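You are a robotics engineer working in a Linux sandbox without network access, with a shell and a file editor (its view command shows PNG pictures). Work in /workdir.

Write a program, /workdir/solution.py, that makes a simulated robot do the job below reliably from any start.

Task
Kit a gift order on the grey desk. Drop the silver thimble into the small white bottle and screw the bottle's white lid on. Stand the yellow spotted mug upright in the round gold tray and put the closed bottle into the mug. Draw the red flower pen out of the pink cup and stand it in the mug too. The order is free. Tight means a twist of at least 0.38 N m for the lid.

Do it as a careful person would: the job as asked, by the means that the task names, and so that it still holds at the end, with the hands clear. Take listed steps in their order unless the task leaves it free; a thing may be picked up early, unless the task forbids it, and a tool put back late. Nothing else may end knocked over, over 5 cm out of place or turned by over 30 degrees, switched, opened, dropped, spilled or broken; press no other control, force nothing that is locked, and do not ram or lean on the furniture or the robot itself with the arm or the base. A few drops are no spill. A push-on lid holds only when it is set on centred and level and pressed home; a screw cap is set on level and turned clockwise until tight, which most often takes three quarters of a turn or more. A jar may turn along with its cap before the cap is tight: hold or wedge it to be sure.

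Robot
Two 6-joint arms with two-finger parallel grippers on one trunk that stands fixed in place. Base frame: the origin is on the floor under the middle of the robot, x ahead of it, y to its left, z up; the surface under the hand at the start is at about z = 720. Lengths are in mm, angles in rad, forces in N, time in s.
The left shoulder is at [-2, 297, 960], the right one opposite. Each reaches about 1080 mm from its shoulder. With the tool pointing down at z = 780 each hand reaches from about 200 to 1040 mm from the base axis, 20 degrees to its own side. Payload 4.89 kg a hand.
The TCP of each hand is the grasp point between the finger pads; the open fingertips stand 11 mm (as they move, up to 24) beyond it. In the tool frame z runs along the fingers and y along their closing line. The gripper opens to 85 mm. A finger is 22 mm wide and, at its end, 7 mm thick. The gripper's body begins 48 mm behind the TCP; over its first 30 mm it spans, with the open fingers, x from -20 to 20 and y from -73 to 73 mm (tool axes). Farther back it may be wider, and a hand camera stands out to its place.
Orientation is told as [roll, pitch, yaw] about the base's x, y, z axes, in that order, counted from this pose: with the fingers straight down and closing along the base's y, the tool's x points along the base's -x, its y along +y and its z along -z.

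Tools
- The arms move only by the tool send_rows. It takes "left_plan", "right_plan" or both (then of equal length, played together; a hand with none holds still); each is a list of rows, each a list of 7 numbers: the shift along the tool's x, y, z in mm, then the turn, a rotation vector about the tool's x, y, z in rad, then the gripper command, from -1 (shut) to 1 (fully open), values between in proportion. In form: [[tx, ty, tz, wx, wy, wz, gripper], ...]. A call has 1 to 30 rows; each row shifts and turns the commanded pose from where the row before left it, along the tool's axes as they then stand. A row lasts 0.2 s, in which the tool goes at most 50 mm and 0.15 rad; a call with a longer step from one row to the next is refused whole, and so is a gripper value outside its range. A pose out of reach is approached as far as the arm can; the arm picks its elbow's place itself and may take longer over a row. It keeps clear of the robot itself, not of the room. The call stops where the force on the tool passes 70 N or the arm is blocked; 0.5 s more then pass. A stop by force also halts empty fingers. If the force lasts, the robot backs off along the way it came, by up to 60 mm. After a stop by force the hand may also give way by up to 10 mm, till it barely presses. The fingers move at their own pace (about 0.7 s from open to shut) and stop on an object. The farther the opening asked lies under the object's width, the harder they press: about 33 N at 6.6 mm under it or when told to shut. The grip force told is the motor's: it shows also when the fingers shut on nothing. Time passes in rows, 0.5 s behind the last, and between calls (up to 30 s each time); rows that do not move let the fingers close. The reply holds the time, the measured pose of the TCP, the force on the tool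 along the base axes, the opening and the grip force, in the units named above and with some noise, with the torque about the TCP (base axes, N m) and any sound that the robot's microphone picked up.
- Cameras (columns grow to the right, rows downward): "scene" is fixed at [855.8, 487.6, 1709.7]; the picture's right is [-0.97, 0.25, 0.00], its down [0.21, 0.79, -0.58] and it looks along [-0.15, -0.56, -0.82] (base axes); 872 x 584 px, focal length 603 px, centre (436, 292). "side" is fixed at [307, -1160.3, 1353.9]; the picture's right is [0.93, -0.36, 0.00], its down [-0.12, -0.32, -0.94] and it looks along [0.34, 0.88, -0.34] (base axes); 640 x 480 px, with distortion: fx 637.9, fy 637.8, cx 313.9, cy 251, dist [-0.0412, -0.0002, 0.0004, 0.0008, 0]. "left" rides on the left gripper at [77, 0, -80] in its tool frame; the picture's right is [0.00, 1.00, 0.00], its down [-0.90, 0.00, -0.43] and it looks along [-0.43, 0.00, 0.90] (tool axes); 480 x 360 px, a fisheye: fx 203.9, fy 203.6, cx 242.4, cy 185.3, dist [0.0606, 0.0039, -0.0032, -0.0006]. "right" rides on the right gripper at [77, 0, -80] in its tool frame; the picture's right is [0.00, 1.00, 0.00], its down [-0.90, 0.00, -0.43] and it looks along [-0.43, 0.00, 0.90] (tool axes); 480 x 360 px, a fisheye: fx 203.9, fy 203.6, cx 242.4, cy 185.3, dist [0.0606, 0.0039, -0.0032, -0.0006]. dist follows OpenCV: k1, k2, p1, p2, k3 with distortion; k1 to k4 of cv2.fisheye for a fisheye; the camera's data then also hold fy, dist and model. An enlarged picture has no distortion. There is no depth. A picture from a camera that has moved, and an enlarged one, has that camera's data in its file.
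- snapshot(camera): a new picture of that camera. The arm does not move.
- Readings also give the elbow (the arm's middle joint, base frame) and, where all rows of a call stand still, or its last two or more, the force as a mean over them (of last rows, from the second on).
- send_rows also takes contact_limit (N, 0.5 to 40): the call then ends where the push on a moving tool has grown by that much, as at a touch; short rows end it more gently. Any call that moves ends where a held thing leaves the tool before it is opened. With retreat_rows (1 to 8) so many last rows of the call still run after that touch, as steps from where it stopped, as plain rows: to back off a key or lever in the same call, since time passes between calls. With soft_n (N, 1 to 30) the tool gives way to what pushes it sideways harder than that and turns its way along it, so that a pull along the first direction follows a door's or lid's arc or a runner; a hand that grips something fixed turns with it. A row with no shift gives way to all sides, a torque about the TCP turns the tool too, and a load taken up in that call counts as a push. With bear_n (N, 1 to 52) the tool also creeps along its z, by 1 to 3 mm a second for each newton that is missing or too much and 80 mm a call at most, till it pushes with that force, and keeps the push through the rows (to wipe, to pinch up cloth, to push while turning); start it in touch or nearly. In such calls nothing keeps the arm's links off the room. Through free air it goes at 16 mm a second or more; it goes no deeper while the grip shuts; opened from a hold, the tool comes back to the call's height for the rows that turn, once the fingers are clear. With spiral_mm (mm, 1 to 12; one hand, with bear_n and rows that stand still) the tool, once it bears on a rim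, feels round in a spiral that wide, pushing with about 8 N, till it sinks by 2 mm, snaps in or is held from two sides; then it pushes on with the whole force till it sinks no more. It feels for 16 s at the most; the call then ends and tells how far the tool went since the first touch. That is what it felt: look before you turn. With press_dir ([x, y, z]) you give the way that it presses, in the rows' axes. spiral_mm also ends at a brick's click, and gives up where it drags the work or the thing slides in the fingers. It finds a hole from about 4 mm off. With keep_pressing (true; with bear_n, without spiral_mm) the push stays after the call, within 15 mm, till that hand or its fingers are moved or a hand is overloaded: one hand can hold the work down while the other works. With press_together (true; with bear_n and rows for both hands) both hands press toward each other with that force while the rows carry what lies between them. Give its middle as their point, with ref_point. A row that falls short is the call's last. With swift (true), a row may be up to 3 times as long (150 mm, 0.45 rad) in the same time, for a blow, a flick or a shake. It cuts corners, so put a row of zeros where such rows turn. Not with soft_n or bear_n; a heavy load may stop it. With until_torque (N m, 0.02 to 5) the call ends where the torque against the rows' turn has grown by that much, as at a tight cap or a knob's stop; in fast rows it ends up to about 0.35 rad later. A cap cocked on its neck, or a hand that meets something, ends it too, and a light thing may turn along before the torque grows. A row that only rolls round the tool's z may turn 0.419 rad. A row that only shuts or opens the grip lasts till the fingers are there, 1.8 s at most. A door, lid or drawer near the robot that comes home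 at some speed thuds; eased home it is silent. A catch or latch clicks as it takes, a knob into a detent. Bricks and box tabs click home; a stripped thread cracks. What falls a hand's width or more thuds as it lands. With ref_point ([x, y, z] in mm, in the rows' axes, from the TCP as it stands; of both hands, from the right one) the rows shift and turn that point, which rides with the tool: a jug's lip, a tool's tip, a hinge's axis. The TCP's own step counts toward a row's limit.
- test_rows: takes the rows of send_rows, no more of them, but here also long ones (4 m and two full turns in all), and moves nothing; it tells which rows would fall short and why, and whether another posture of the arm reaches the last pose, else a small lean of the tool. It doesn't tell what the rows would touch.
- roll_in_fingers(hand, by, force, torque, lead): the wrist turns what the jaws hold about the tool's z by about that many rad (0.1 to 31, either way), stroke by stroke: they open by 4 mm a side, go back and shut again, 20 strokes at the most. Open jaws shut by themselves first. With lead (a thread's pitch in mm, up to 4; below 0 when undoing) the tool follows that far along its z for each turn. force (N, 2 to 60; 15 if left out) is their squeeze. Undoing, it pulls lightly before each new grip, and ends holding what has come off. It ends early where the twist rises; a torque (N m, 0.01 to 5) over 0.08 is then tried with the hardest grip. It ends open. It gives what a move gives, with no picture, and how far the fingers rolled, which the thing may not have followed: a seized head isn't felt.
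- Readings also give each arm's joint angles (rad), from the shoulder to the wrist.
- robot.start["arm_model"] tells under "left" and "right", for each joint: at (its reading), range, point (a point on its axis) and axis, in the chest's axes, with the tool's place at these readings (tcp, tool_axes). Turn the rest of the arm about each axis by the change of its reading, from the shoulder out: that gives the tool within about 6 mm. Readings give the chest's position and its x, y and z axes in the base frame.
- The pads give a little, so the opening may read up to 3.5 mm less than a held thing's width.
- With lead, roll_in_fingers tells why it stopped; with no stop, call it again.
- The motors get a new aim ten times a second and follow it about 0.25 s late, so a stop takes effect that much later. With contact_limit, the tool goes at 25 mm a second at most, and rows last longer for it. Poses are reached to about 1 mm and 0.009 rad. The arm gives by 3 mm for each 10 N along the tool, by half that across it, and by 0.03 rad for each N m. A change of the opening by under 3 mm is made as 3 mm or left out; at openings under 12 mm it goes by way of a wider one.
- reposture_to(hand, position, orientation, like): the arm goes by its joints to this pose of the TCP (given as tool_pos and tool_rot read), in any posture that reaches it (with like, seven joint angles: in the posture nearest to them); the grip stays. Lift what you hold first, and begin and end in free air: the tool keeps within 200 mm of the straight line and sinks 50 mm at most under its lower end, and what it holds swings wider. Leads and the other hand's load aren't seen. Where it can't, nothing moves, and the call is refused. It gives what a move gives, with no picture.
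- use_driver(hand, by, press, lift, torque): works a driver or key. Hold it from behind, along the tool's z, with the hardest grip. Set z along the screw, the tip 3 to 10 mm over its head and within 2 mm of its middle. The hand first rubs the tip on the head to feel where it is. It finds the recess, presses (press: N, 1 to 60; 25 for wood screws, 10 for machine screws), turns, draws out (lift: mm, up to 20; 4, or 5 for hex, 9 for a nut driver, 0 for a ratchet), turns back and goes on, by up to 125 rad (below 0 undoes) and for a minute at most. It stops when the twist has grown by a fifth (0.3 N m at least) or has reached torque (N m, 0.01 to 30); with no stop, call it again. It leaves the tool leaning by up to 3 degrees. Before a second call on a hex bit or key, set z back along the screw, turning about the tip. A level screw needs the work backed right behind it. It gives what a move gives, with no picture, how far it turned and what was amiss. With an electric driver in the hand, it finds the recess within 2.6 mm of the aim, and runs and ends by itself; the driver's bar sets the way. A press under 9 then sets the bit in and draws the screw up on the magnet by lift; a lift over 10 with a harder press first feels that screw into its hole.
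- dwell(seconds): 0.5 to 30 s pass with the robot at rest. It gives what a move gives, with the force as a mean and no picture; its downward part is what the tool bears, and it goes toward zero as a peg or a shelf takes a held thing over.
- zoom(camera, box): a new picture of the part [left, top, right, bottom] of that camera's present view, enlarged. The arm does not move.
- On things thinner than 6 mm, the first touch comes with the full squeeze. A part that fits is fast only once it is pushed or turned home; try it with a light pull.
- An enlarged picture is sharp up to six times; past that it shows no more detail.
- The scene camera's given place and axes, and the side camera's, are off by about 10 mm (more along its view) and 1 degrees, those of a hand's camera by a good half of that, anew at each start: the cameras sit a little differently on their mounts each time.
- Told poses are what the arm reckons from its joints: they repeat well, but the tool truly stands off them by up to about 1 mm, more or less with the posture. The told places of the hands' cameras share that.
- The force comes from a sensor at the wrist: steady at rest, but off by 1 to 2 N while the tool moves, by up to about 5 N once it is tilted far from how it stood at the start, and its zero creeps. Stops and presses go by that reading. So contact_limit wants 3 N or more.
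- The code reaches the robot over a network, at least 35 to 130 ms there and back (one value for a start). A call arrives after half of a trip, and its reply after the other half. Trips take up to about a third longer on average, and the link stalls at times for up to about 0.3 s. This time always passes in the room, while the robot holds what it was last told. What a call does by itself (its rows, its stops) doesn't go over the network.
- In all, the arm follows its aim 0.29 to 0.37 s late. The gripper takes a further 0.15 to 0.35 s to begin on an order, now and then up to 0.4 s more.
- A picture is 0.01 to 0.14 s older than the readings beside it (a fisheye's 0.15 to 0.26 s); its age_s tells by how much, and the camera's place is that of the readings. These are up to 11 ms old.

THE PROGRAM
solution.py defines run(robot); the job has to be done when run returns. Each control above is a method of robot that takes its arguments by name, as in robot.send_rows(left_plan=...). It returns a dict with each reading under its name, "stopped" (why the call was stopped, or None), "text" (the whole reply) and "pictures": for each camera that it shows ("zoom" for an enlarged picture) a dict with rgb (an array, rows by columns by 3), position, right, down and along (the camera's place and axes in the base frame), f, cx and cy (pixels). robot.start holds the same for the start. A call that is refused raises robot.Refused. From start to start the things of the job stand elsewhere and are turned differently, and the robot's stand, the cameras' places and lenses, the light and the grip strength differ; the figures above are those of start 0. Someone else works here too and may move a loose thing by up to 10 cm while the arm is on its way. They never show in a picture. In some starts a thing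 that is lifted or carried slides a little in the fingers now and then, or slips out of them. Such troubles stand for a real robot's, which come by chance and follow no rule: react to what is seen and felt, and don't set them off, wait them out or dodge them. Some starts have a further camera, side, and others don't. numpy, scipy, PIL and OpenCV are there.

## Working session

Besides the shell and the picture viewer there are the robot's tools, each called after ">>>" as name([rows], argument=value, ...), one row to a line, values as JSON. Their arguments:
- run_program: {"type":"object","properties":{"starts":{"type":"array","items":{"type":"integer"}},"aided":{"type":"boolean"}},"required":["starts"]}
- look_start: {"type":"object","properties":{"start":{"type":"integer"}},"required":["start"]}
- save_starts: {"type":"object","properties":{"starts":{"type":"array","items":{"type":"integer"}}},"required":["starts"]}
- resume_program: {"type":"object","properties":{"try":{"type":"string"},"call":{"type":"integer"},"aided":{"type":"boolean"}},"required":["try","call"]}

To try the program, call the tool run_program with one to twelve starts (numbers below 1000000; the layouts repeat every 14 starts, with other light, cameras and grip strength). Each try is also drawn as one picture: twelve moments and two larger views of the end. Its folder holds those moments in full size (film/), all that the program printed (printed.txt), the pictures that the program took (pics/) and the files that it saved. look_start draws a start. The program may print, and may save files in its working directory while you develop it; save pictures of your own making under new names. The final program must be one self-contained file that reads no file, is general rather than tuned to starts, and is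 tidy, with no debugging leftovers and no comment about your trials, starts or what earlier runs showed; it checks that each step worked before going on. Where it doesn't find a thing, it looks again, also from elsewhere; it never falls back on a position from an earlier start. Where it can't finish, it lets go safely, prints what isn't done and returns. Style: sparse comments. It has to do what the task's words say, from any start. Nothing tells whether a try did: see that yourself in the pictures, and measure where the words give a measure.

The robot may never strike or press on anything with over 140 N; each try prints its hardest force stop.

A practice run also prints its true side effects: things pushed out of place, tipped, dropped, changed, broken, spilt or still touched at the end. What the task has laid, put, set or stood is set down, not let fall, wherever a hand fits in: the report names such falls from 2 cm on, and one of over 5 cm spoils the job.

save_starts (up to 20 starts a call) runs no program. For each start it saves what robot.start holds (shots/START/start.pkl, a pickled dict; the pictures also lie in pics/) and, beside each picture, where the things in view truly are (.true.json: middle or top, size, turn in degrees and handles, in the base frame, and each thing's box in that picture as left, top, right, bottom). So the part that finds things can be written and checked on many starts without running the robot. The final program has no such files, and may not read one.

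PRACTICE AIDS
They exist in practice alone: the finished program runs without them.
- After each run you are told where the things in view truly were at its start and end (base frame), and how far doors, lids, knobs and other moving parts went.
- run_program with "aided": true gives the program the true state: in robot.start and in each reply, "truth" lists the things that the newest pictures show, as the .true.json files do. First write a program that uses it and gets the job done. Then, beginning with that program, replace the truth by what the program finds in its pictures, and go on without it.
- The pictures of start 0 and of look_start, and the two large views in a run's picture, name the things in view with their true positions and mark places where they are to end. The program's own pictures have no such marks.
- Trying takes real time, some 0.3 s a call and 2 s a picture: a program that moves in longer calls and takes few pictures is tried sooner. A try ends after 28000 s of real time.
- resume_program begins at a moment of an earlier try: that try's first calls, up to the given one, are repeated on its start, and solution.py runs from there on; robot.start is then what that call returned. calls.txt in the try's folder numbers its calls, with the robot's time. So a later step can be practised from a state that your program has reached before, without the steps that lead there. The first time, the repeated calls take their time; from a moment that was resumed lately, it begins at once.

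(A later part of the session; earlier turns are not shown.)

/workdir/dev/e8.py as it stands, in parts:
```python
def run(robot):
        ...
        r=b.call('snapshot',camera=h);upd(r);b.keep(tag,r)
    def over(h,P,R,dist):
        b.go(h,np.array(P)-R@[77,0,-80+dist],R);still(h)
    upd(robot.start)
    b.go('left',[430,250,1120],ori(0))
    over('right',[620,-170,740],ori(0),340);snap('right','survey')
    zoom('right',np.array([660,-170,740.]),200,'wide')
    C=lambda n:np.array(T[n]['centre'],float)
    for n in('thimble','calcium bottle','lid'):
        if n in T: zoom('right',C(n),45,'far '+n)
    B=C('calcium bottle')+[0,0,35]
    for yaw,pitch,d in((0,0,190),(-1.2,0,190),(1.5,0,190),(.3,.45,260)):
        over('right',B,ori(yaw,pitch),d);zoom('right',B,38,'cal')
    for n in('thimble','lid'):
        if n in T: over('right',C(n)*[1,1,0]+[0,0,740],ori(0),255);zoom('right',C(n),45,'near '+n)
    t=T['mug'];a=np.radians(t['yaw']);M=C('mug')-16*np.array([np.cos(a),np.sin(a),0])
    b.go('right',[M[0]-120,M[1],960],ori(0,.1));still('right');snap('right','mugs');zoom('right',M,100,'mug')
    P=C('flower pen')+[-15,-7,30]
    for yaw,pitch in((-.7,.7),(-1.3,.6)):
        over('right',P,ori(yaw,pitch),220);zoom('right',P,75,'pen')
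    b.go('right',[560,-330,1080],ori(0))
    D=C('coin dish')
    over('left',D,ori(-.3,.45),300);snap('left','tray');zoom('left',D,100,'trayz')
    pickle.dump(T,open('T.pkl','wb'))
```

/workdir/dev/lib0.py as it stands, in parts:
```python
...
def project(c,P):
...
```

```bash
cd /workdir; cat dev/mont.py dev/big.py dev/tri.py tab.py; ls runs/009_start0 runs/009_start0/pics | head -60; cat runs/009_start0/printed.txt | head -40
```

```text
import sys
from PIL import Image, ImageDraw
def mont(files,out,cols=3,h=480):
    ims=[Image.open(f).convert('RGB') for f in files]
    ims=[i.resize((int(i.width*h/i.height),h)) for i in ims]
    w=max(i.width for i in ims);rows=(len(ims)+cols-1)//cols
    W=Image.new('RGB',(w*cols,h*rows))
    for k,i in enumerate(ims):
        ImageDraw.Draw(i).text((3,3),'/'.join(files[k].split('/')[-3::2]),fill=(0,255,0))
        W.paste(i,((k%cols)*w,(k//cols)*h))
    W.save(out,quality=90)
if __name__=='__main__':
    mont(sys.argv[4:],sys.argv[1],int(sys.argv[2]),int(sys.argv[3]))
import sys,cv2,numpy as np
f,out=sys.argv[1:3];x0,y0,x1,y1,S=map(int,sys.argv[3:8])
im=cv2.imread(f)[y0:y1,x0:x1];im=cv2.resize(im,None,fx=S,fy=S,interpolation=cv2.INTER_CUBIC);im=(255*(im/255.)**.7).astype(np.uint8)
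for t in range(x0//20*20+20,x1,20):
    x=int((t-x0+.5)*S);im[:,x]=im[:,x]*.6+np.array([0,102,0]);cv2.putText(im,str(t),(x,10),0,.35,(0,255,0))
for t in range(y0//20*20+20,y1,20):
    y=int((t-y0+.5)*S);im[y]=im[y]*.6+np.array([0,102,0]);cv2.putText(im,str(t),(0,y),0,.35,(0,255,0))
cv2.imwrite(out,im)
from lib0 import *
import json
def cam(f):
    d=json.load(open(f));return {k:(np.array(v) if isinstance(v,list) else v) for k,v in d.items()}
def tri(obs):
    A=np.zeros((3,3));b=np.zeros(3)
    for c,u in obs:
        d=rays(c,u)[0];M=np.eye(3)-np.outer(d,d);A+=M;b+=M@c['position']
    P=np.linalg.solve(A,b)
    return np.round(P),[np.round(project(c,P)[0]-u,1) for c,u in obs]
if __name__=='__main__':
    d='../runs/003_start0/pics/'
    r,s,sc=cam(d+'023_right.json'),cam(d+'034_side.json'),cam(d+'000_scene.json')
    print('mon top near',tri([(r,(270,329)),(s,(534,145)),(sc,(166,129))]))
    print('mon bot near',tri([(s,(463,305)),(sc,(275,275))]))
    print('mon bot far',tri([(r,(390,195)),(s,(462,228)),(sc,(107,543))]))
    print('flower',tri([(r,(143,194)),(s,(493,334)),(sc,(311,159)),(cam(d+'026_right.json'),(214,204))]))
    print('pail handle',tri([(r,(250,205)),(s,(518,294))]))
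    print('printer corner',tri([(s,(512,392)),(sc,(331,117))]), onz(sc,[(435,163),(331,117),(435,214)],885))
    print('desk',onz(sc,[(549,304),(489,411),(290,185),(288,313),(452,393)],740).round())
import pickle, json, glob, numpy as np
for s in range(20):
    d=pickle.load(open(f'shots/{s}/start.pkl','rb'))
    th={}
    for f in glob.glob(f'shots/{s}/pics/*.true.json'):
        for t in json.load(open(f))['things']:
            th.setdefault(t['name'],t)
    print('--',s,list(d['pictures']),d['left_tool_pos'],d['right_tool_pos'],d['chest position'], 'scene',d['pictures']['scene']['position'],d['pictures']['scene']['f'], d['pictures']['scene']['rgb'].shape, d['pictures']['scene'].get('model'), d['pictures']['left']['rgb'].shape,d['pictures']['left'].get('model'),d['pictures']['left']['f'])
    for n,t in th.items():
        if n in('scanner lid','printer ink door','ink cartridge'): continue
        print('   ',n,t['centre'],t.get('size'),t.get('yaw'),t.get('tilt'),t.get('foot_top_z'))
runs/009_start0:
T.pkl
calls.txt
film
film.png
log.pkl
pics
printed.txt
solution.py

runs/009_start0/pics:
000_left.json
000_left.png
000_right.json
000_right.png
000_scene.json
000_scene.png
000_side.json
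000_side.png
004_right.json
004_right.png
005_zoom.json
005_zoom.png
006_zoom.json
006_zoom.png
007_zoom.json
007_zoom.png
008_zoom.json
008_zoom.png
012_zoom.json
012_zoom.png
016_zoom.json
016_zoom.png
020_zoom.json
020_zoom.png
024_zoom.json
024_zoom.png
027_zoom.json
027_zoom.png
031_zoom.json
031_zoom.png
034_right.json
034_right.png
035_zoom.json
035_zoom.png
039_zoom.json
039_zoom.png
042_zoom.json
042_zoom.png
047_left.json
047_left.png
048_zoom.json
048_zoom.png
```

```bash
cd /workdir/dev; cat > lm.py <<'E'
import sys,pickle,numpy as np,cv2
def load(run,k): return pickle.load(open(f'/workdir/runs/{run}_start{k}/log.pkl','rb'))
def tile(ims,out,cols,h,labels=None):
    ims=[cv2.resize(i,(int(i.shape[1]*h/i.shape[0]),h),interpolation=cv2.INTER_AREA if i.shape[0]>h else cv2.INTER_CUBIC) for i in ims]
    w=max(i.shape[1] for i in ims);rows=(len(ims)+cols-1)//cols
    W=np.zeros((h*rows,w*cols,3),np.uint8)
    for k,i in enumerate(ims):
        i=i.copy()
        if labels: cv2.putText(i,str(labels[k]),(3,14),0,.5,(0,255,0),1)
        W[(k//cols)*h:(k//cols+1)*h,(k%cols)*w:(k%cols)*w+i.shape[1]]=i
    cv2.imwrite(out,W[:,:,::-1],[cv2.IMWRITE_JPEG_QUALITY,90])
if __name__=='__main__':
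    tag,out,cols,h=sys.argv[1:5];ims=[];lab=[]
    for k in range(12):
        for e in load('009',k):
            if e['tag']==tag: ims.append(e['pic']['rgb']);lab.append(k)
    tile(ims,out,int(cols),int(h),lab)
E
python3 lm.py survey /tmp/a.jpg 4 360; python3 lm.py wide /tmp/b.jpg 4 480
```

```text
(no output)
```

View /tmp/a.jpg

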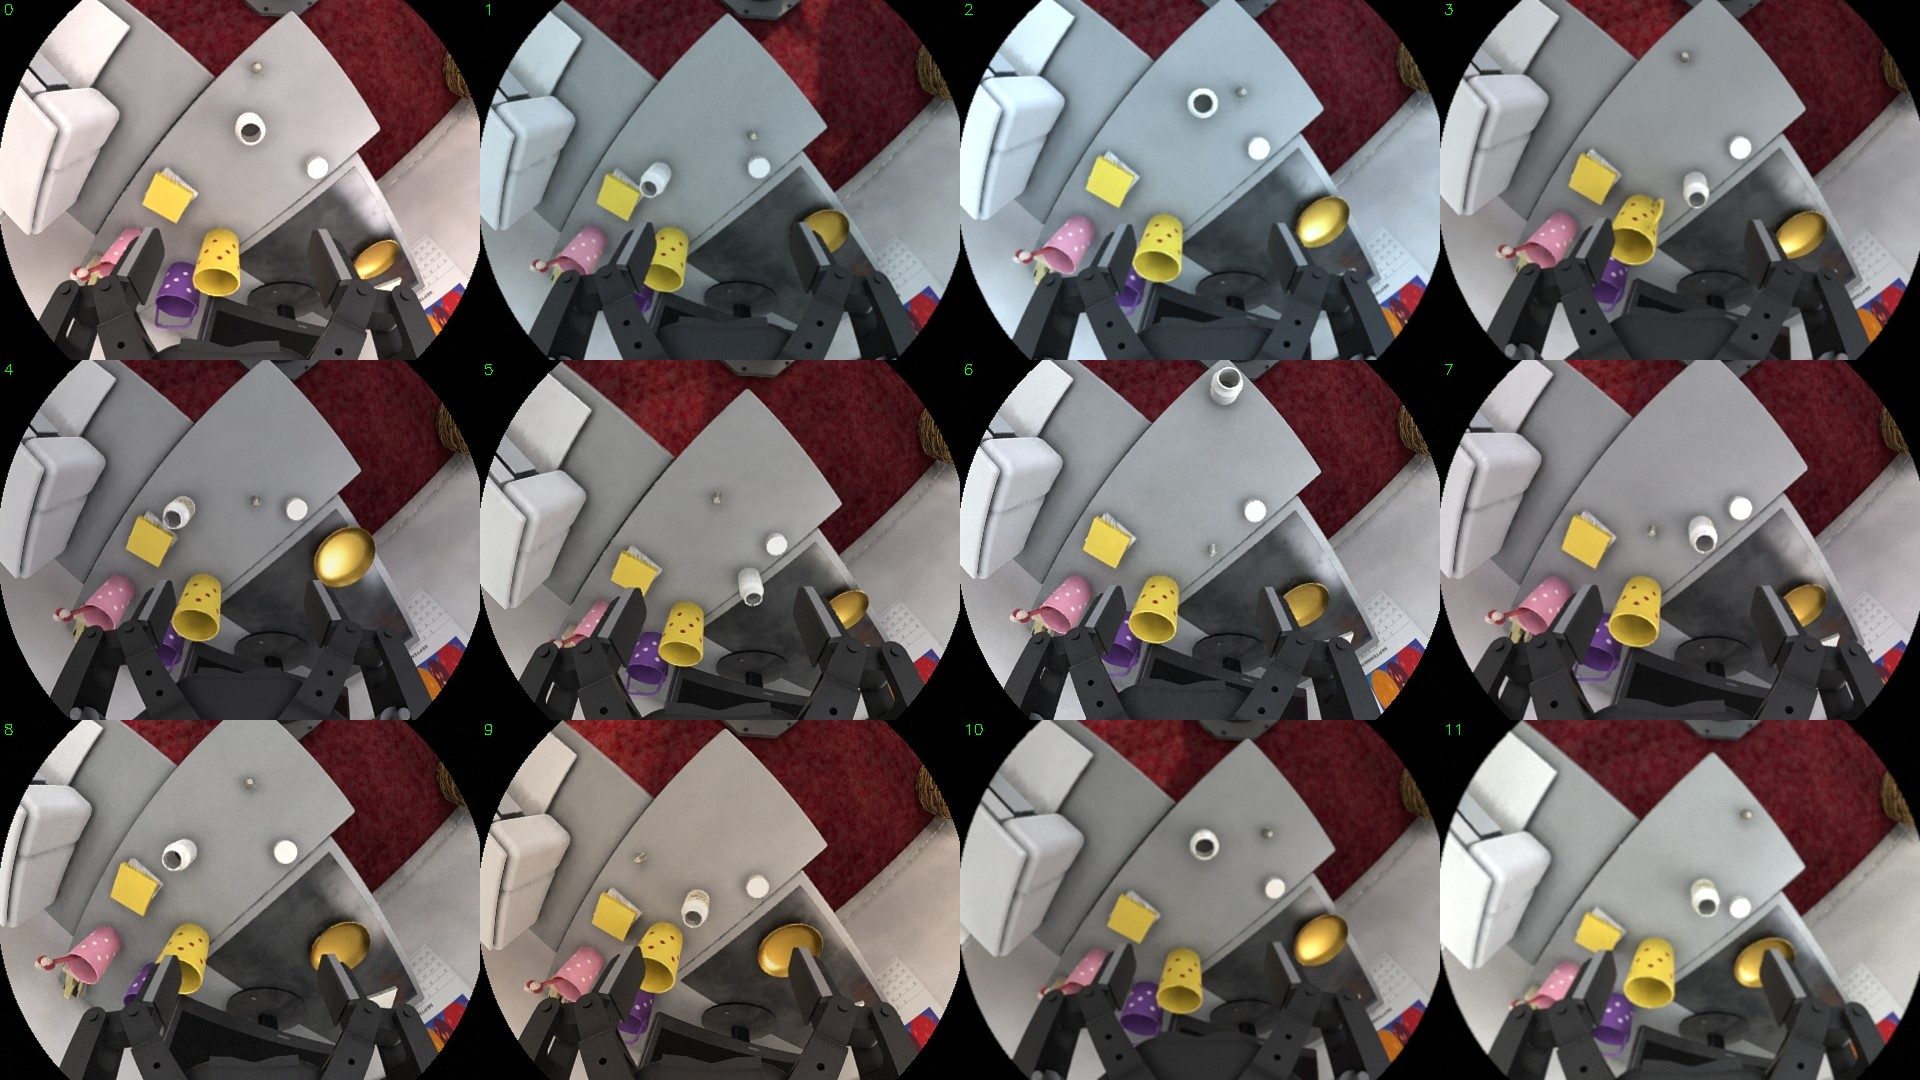

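View /tmp/b.jpg

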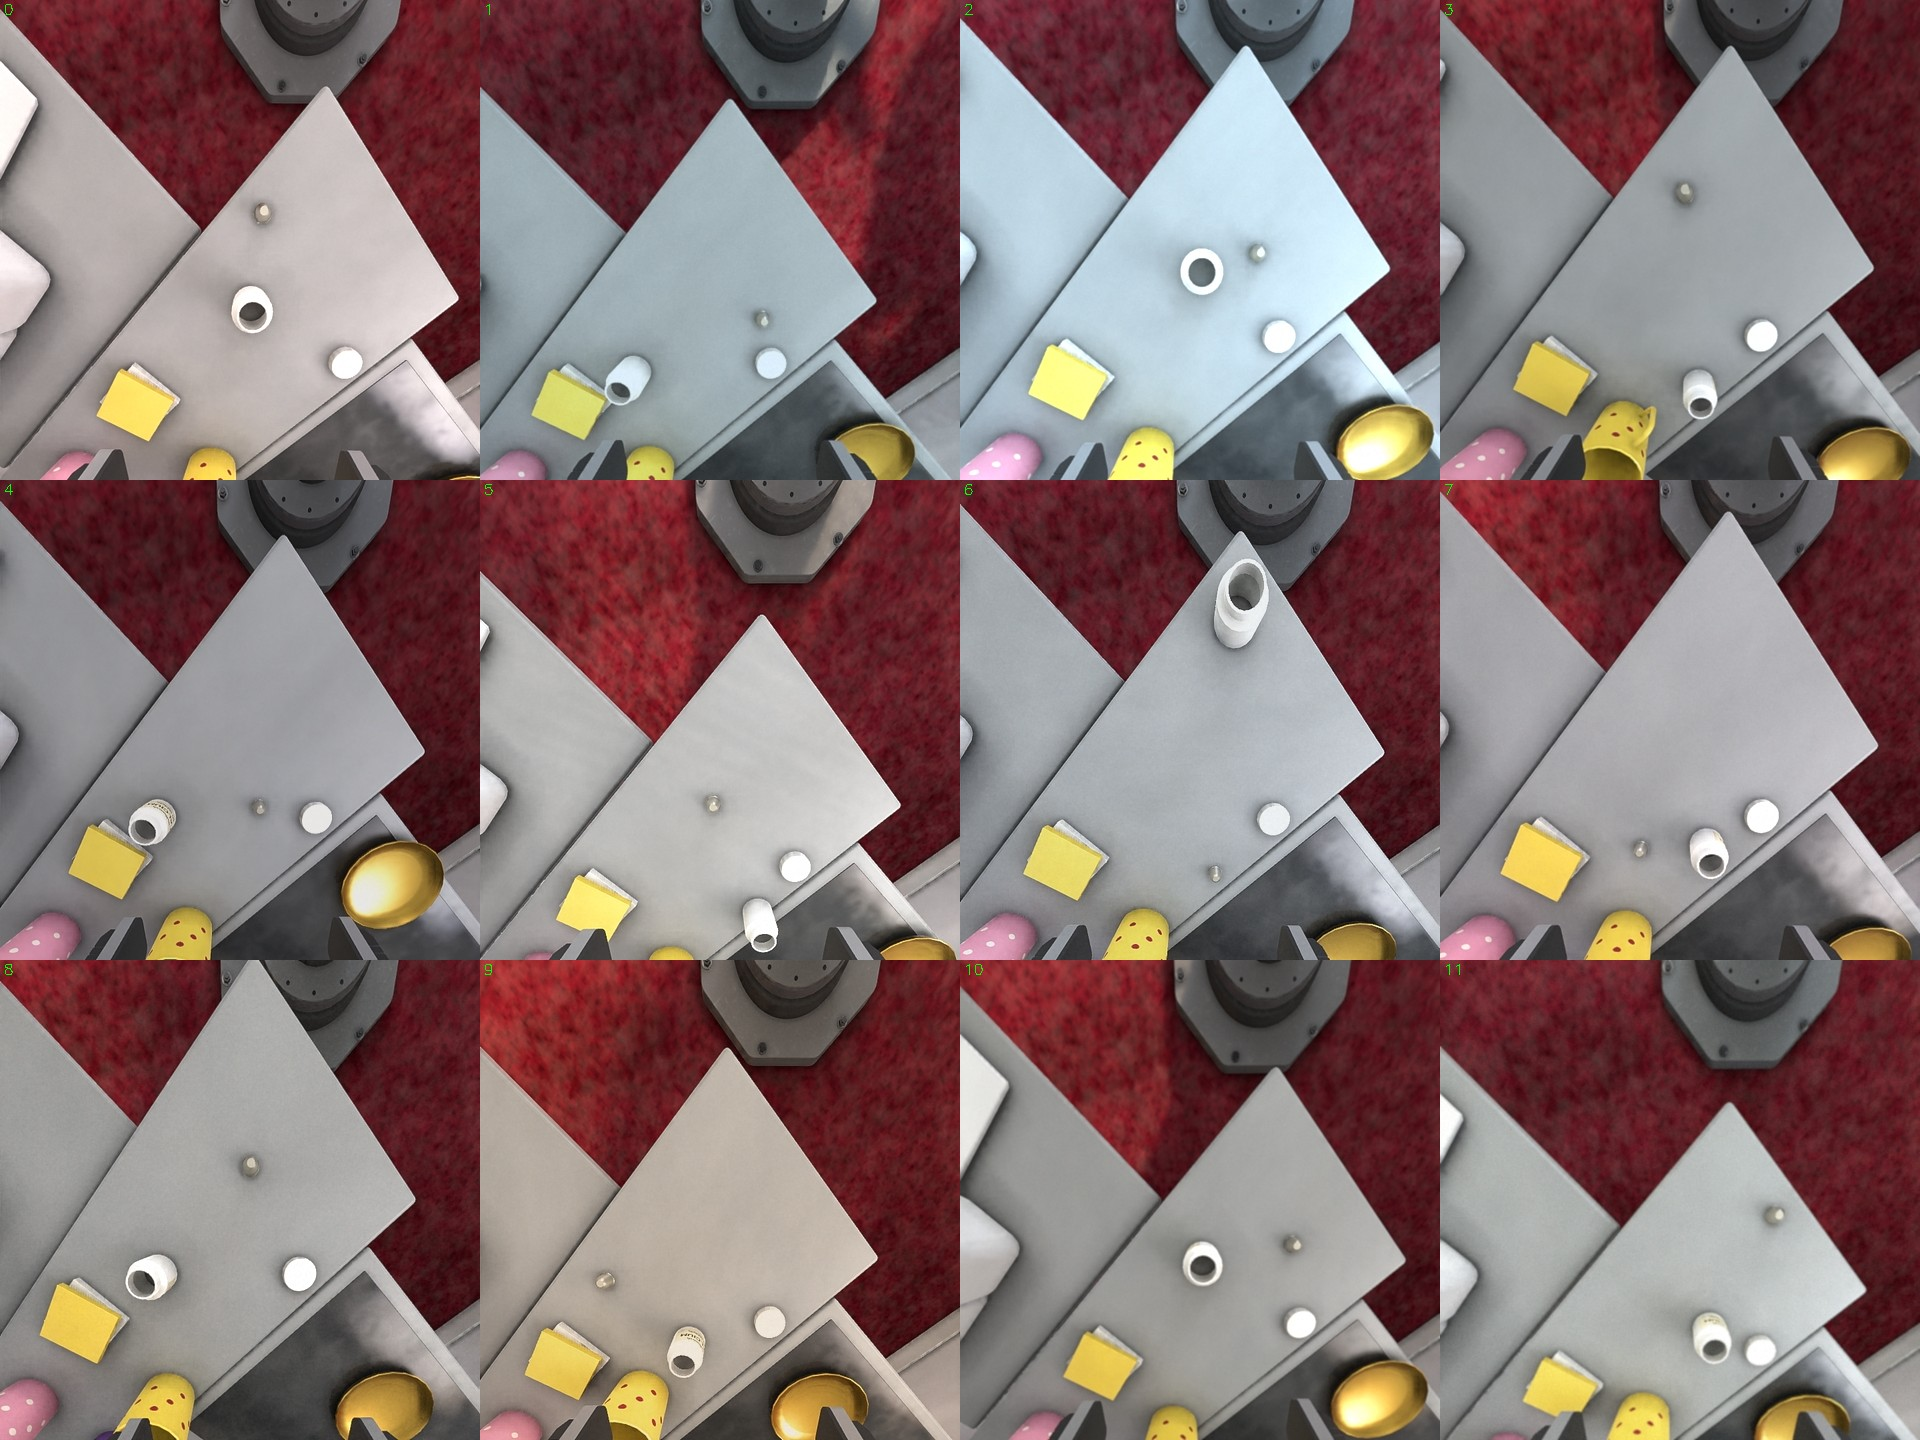

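```bash
cd /workdir/dev; python3 lm.py cal /tmp/a.jpg 8 220; python3 - <<'E'
from lm import *
ims=[];lab=[]
for tag in('near thimble','near lid','far thimble'):
    for k in range(12):
        for e in load('009',k):
            if e['tag']==tag: ims.append(e['pic']['rgb']);lab.append(k)
tile(ims,'/tmp/b.jpg',6,260,lab)
ims=[];lab=[]
for tag in('mug','trayz'):
    for k in range(12):
        for e in load('009',k):
            if e['tag']==tag: ims.append(e['pic']['rgb']);lab.append(k)
tile(ims,'/tmp/c.jpg',6,300,lab)
E
python3 lm.py pen /tmp/d.jpg 6 300
```

```text
(no output)
```

View /tmp/a.jpg

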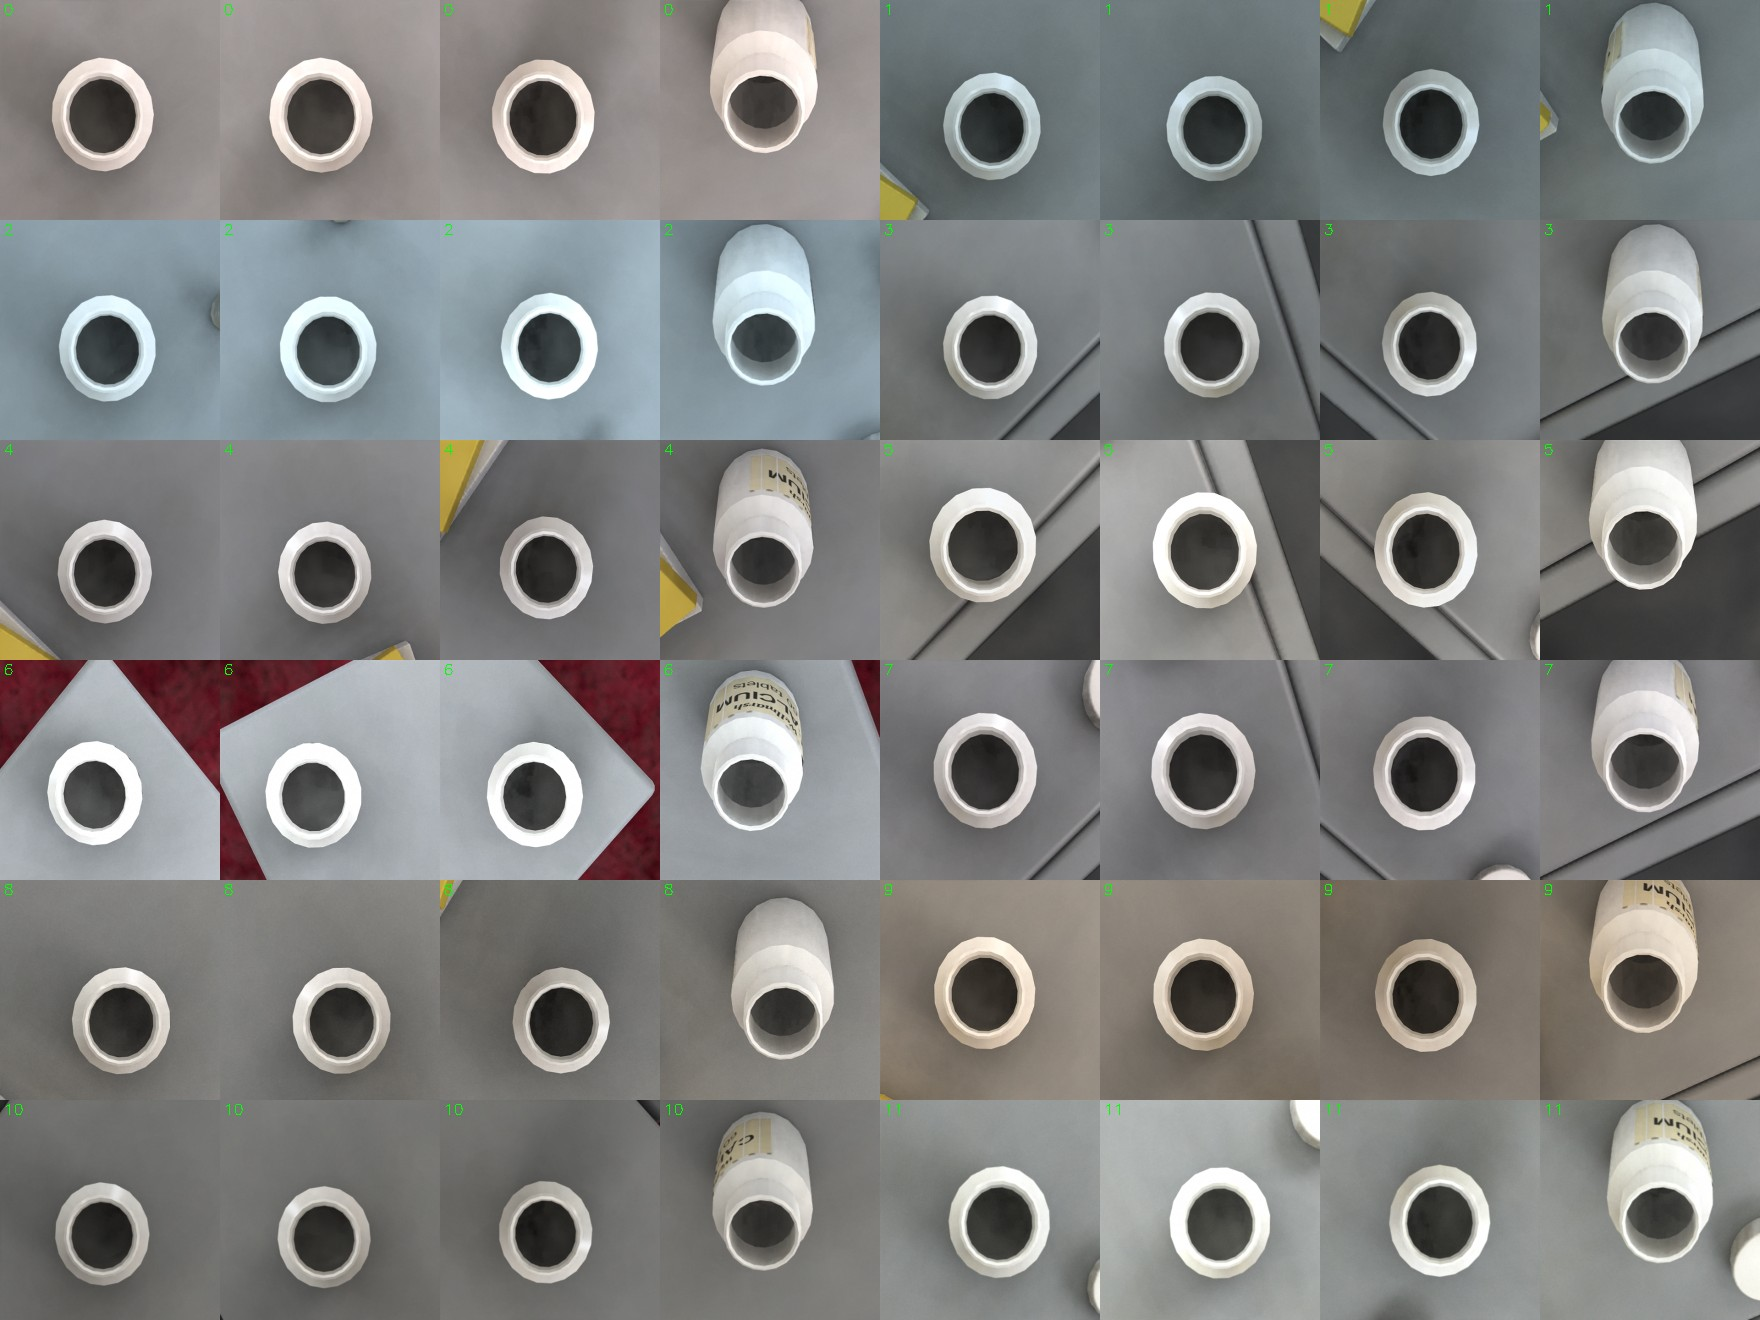

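View /tmp/b.jpg

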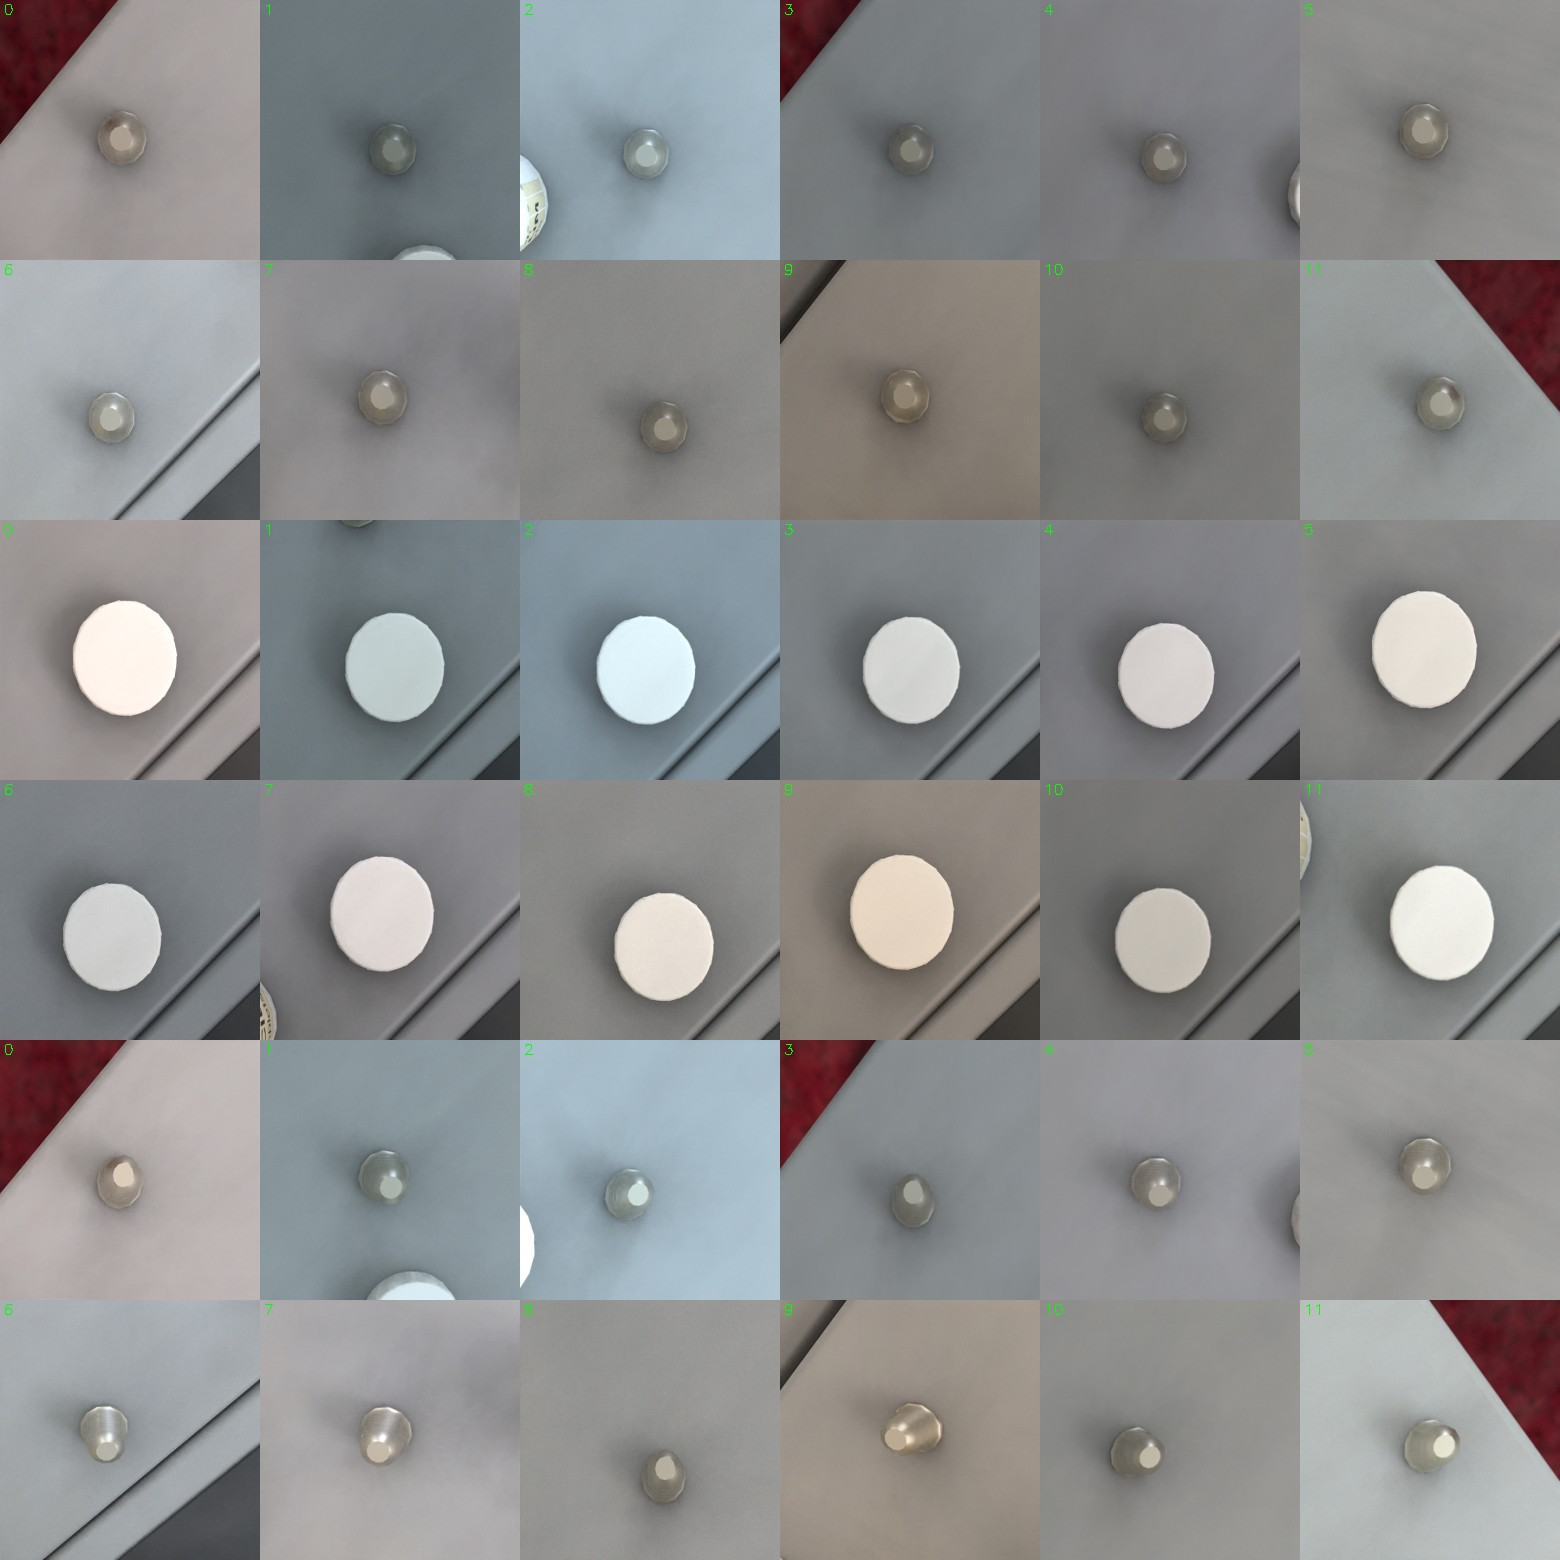

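View /tmp/c.jpg

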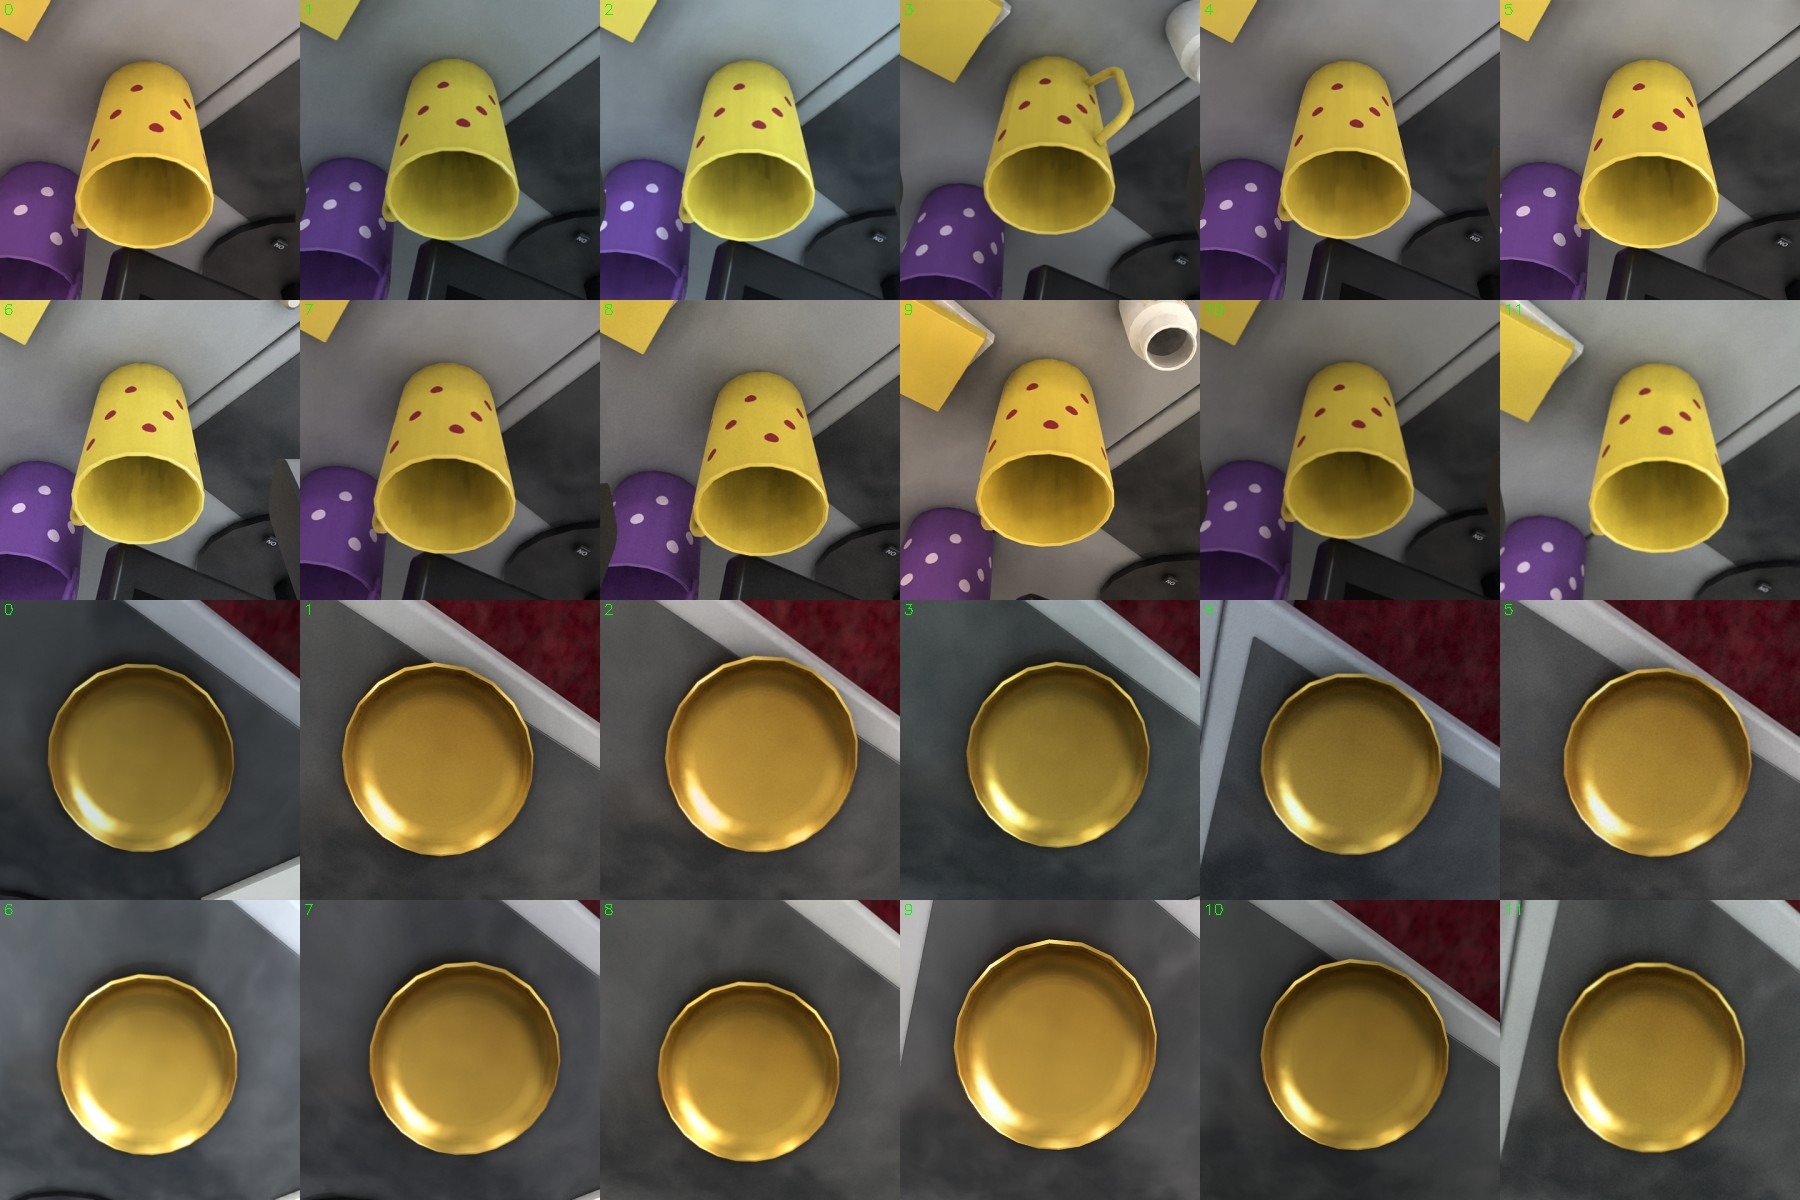

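View /tmp/d.jpg

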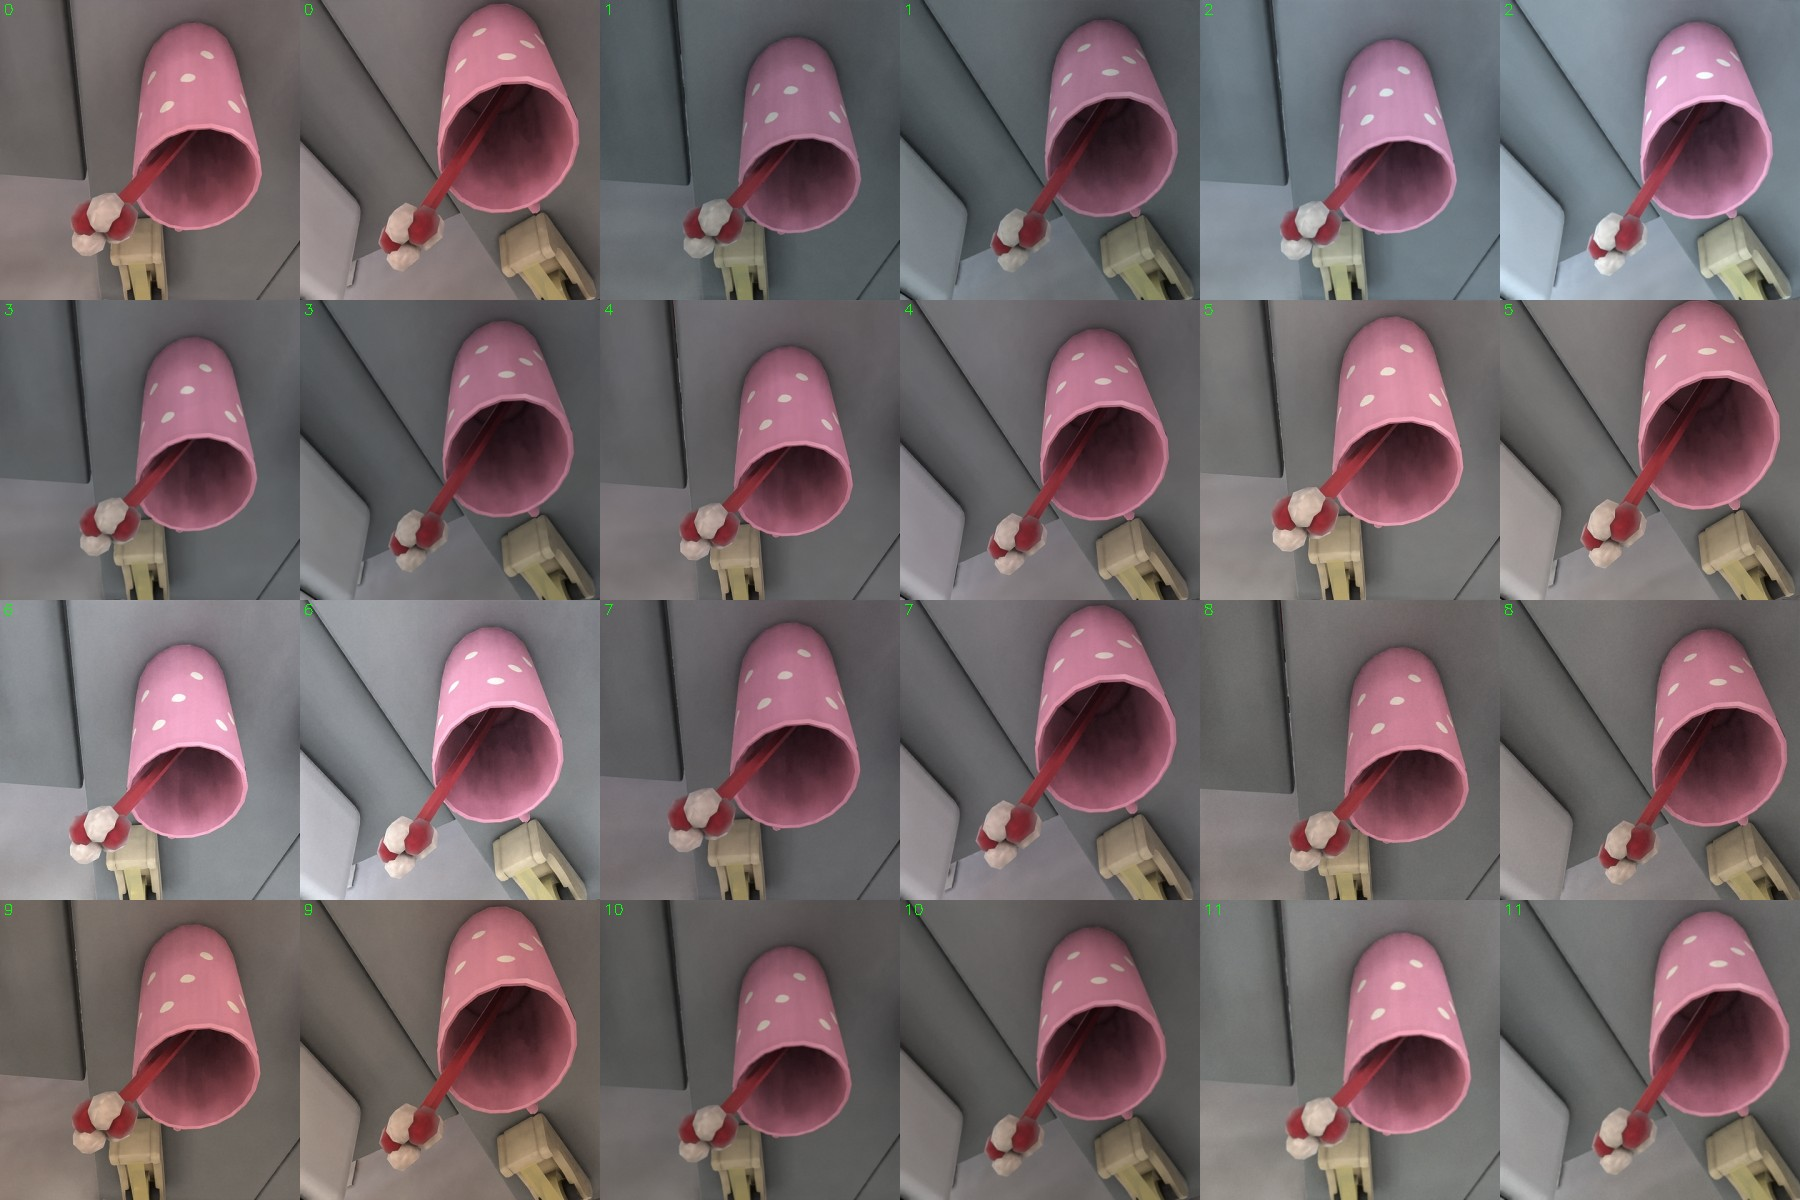

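```bash
cd /workdir/dev; cat > t1.py <<'E'
from lib0 import *
from lm import *
import json,glob
U=np.array([[1,-1],[1,1]])/2**.5
for s in range(14):
    th={}
    for f in glob.glob(f'../shots/{s}/pics/*.true.json')+glob.glob(f'../shots/{s+14}/pics/*.true.json'):
        for t in json.load(open(f))['things']: th.setdefault(t['name'],t)
    if s<12: th.update(pickle.load(open(f'../runs/009_start{s}/T.pkl','rb')))
    if s==0: ref=np.array(th['pen cup']['centre'][:2])-[477,-92]
    o=np.array(th['pen cup']['centre'][:2])-ref
    print(s,o,*[f"{n[:5]} {np.round(U@(np.array(th[n]['centre'][:2])-o)).astype(int)}" for n in('thimble','calcium bottle','lid','mug','coin dish','memo pad','flower pen','small pail') if n in th],th['mug']['yaw'],'trayL',round(np.hypot(*(np.array(th['coin dish']['centre'][:2])-[60,420]))))
print(th['thimble'],th['flower pen'],th['coin dish'],th['pen cup'],th['mug'])
ims=[]
for k in range(12):
    L=load('009',k)
    for tag in('survey','wide','near thimble'):
        p=[e for e in L if e['tag']==tag][0]['pic'];T=pickle.load(open(f'../runs/009_start{k}/T.pkl','rb'))
        c=np.array(T['thimble']['centre'])
        g=np.mgrid[-30:30:.5,-30:30:.5].reshape(2,-1).T;P=np.c_[g+c[:2],np.full(len(g),745)]
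        uv=project(p,P).reshape(120,120,2).astype(np.float32)
        im=cv2.GaussianBlur(p['rgb'].astype(np.float32),(0,0),.7)+8
        w=np.log(im[...,0]*im[...,1])/2-np.log(im[...,2])
        w=cv2.remap(w,uv[...,0],uv[...,1],cv2.INTER_LINEAR);w-=np.median(w)
        ims.append(np.repeat(np.clip(128+w*800,0,255).astype(np.uint8)[...,None],3,2))
tile(ims,'/tmp/a.jpg',9,120)
E
python3 t1.py
```

```text
0 [477. -92.] thimb [111  36] calci [184  93] lid [147 228] mug [414 228] coin  [168 554] memo  [382  78] flowe [540  71] small [547 238] -45.0 trayL 958
1 [ 477. -163.] thimb [117 178] calci [283 110] lid [148 228] mug [414 228] coin  [146 448] memo  [381  78] flowe [540  71] small [547 239] -45.0 trayL 915
2 [ 441. -127.] thimb [105 137] calci [162 105] lid [148 228] mug [414 228] coin  [140 465] memo  [383  78] flowe [540  72] small [548 238] -45.0 trayL 869
3 [ 441. -127.] thimb [111  54] calci [251 223] lid [148 228] mug [359 195] coin  [163 493] memo  [383  78] flowe [540  72] small [548 238] 133.0 trayL 901
4 [ 441. -128.] thimb [190 168] calci [288  87] lid [148 228] mug [414 228] coin  [134 378] memo  [382  79] flowe [540  71] small [547 239] -45.0 trayL 833
5 [ 512. -128.] thimb [165  95] calci [231 247] lid [148 228] mug [414 228] coin  [136 494] memo  [381  78] flowe [540  71] small [547 239] -45.0 trayL 944
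6 [ 441. -128.] thimb [252 234] calci [52 50] lid [148 228] mug [414 228] coin  [202 487] memo  [382  79] flowe [540  71] small [547 239] -45.0 trayL 934
7 [ 441. -127.] thimb [283 154] calci [221 209] lid [148 228] mug [414 228] coin  [181 512] memo  [383  78] flowe [540  72] small [548 238] -45.0 trayL 926
8 [ 406. -163.] thimb [112 109] calci [264 109] lid [148 228] mug [414 228] coin  [191 465] memo  [381  78] flowe [540  71] small [547 239] -45.0 trayL 899
9 [ 477. -163.] thimb [254  50] calci [242 175] lid [148 228] mug [368 186] coin  [187 383] memo  [381  78] flowe [540  71] small [547 239] -40.0 trayL 932
10 [477. -92.] thimb [ 93 143] calci [181  79] lid [147 228] mug [414 228] coin  [140 407] memo  [382  78] flowe [540  71] small [547 238] -45.0 trayL 866
11 [ 512. -127.] thimb [ 36 112] calci [175 159] lid [148 228] mug [354 193] coin  [189 375] memo  [382  78] flowe [540  71] small [548 238] -41.0 trayL 947Traceback (most recent call last):
  File "/workdir/dev/t1.py", line 11, in <module>
    o=np.array(th['pen cup']['centre'][:2])-ref
               ~~^^^^^^^^^^^
KeyError: 'pen cup'
```

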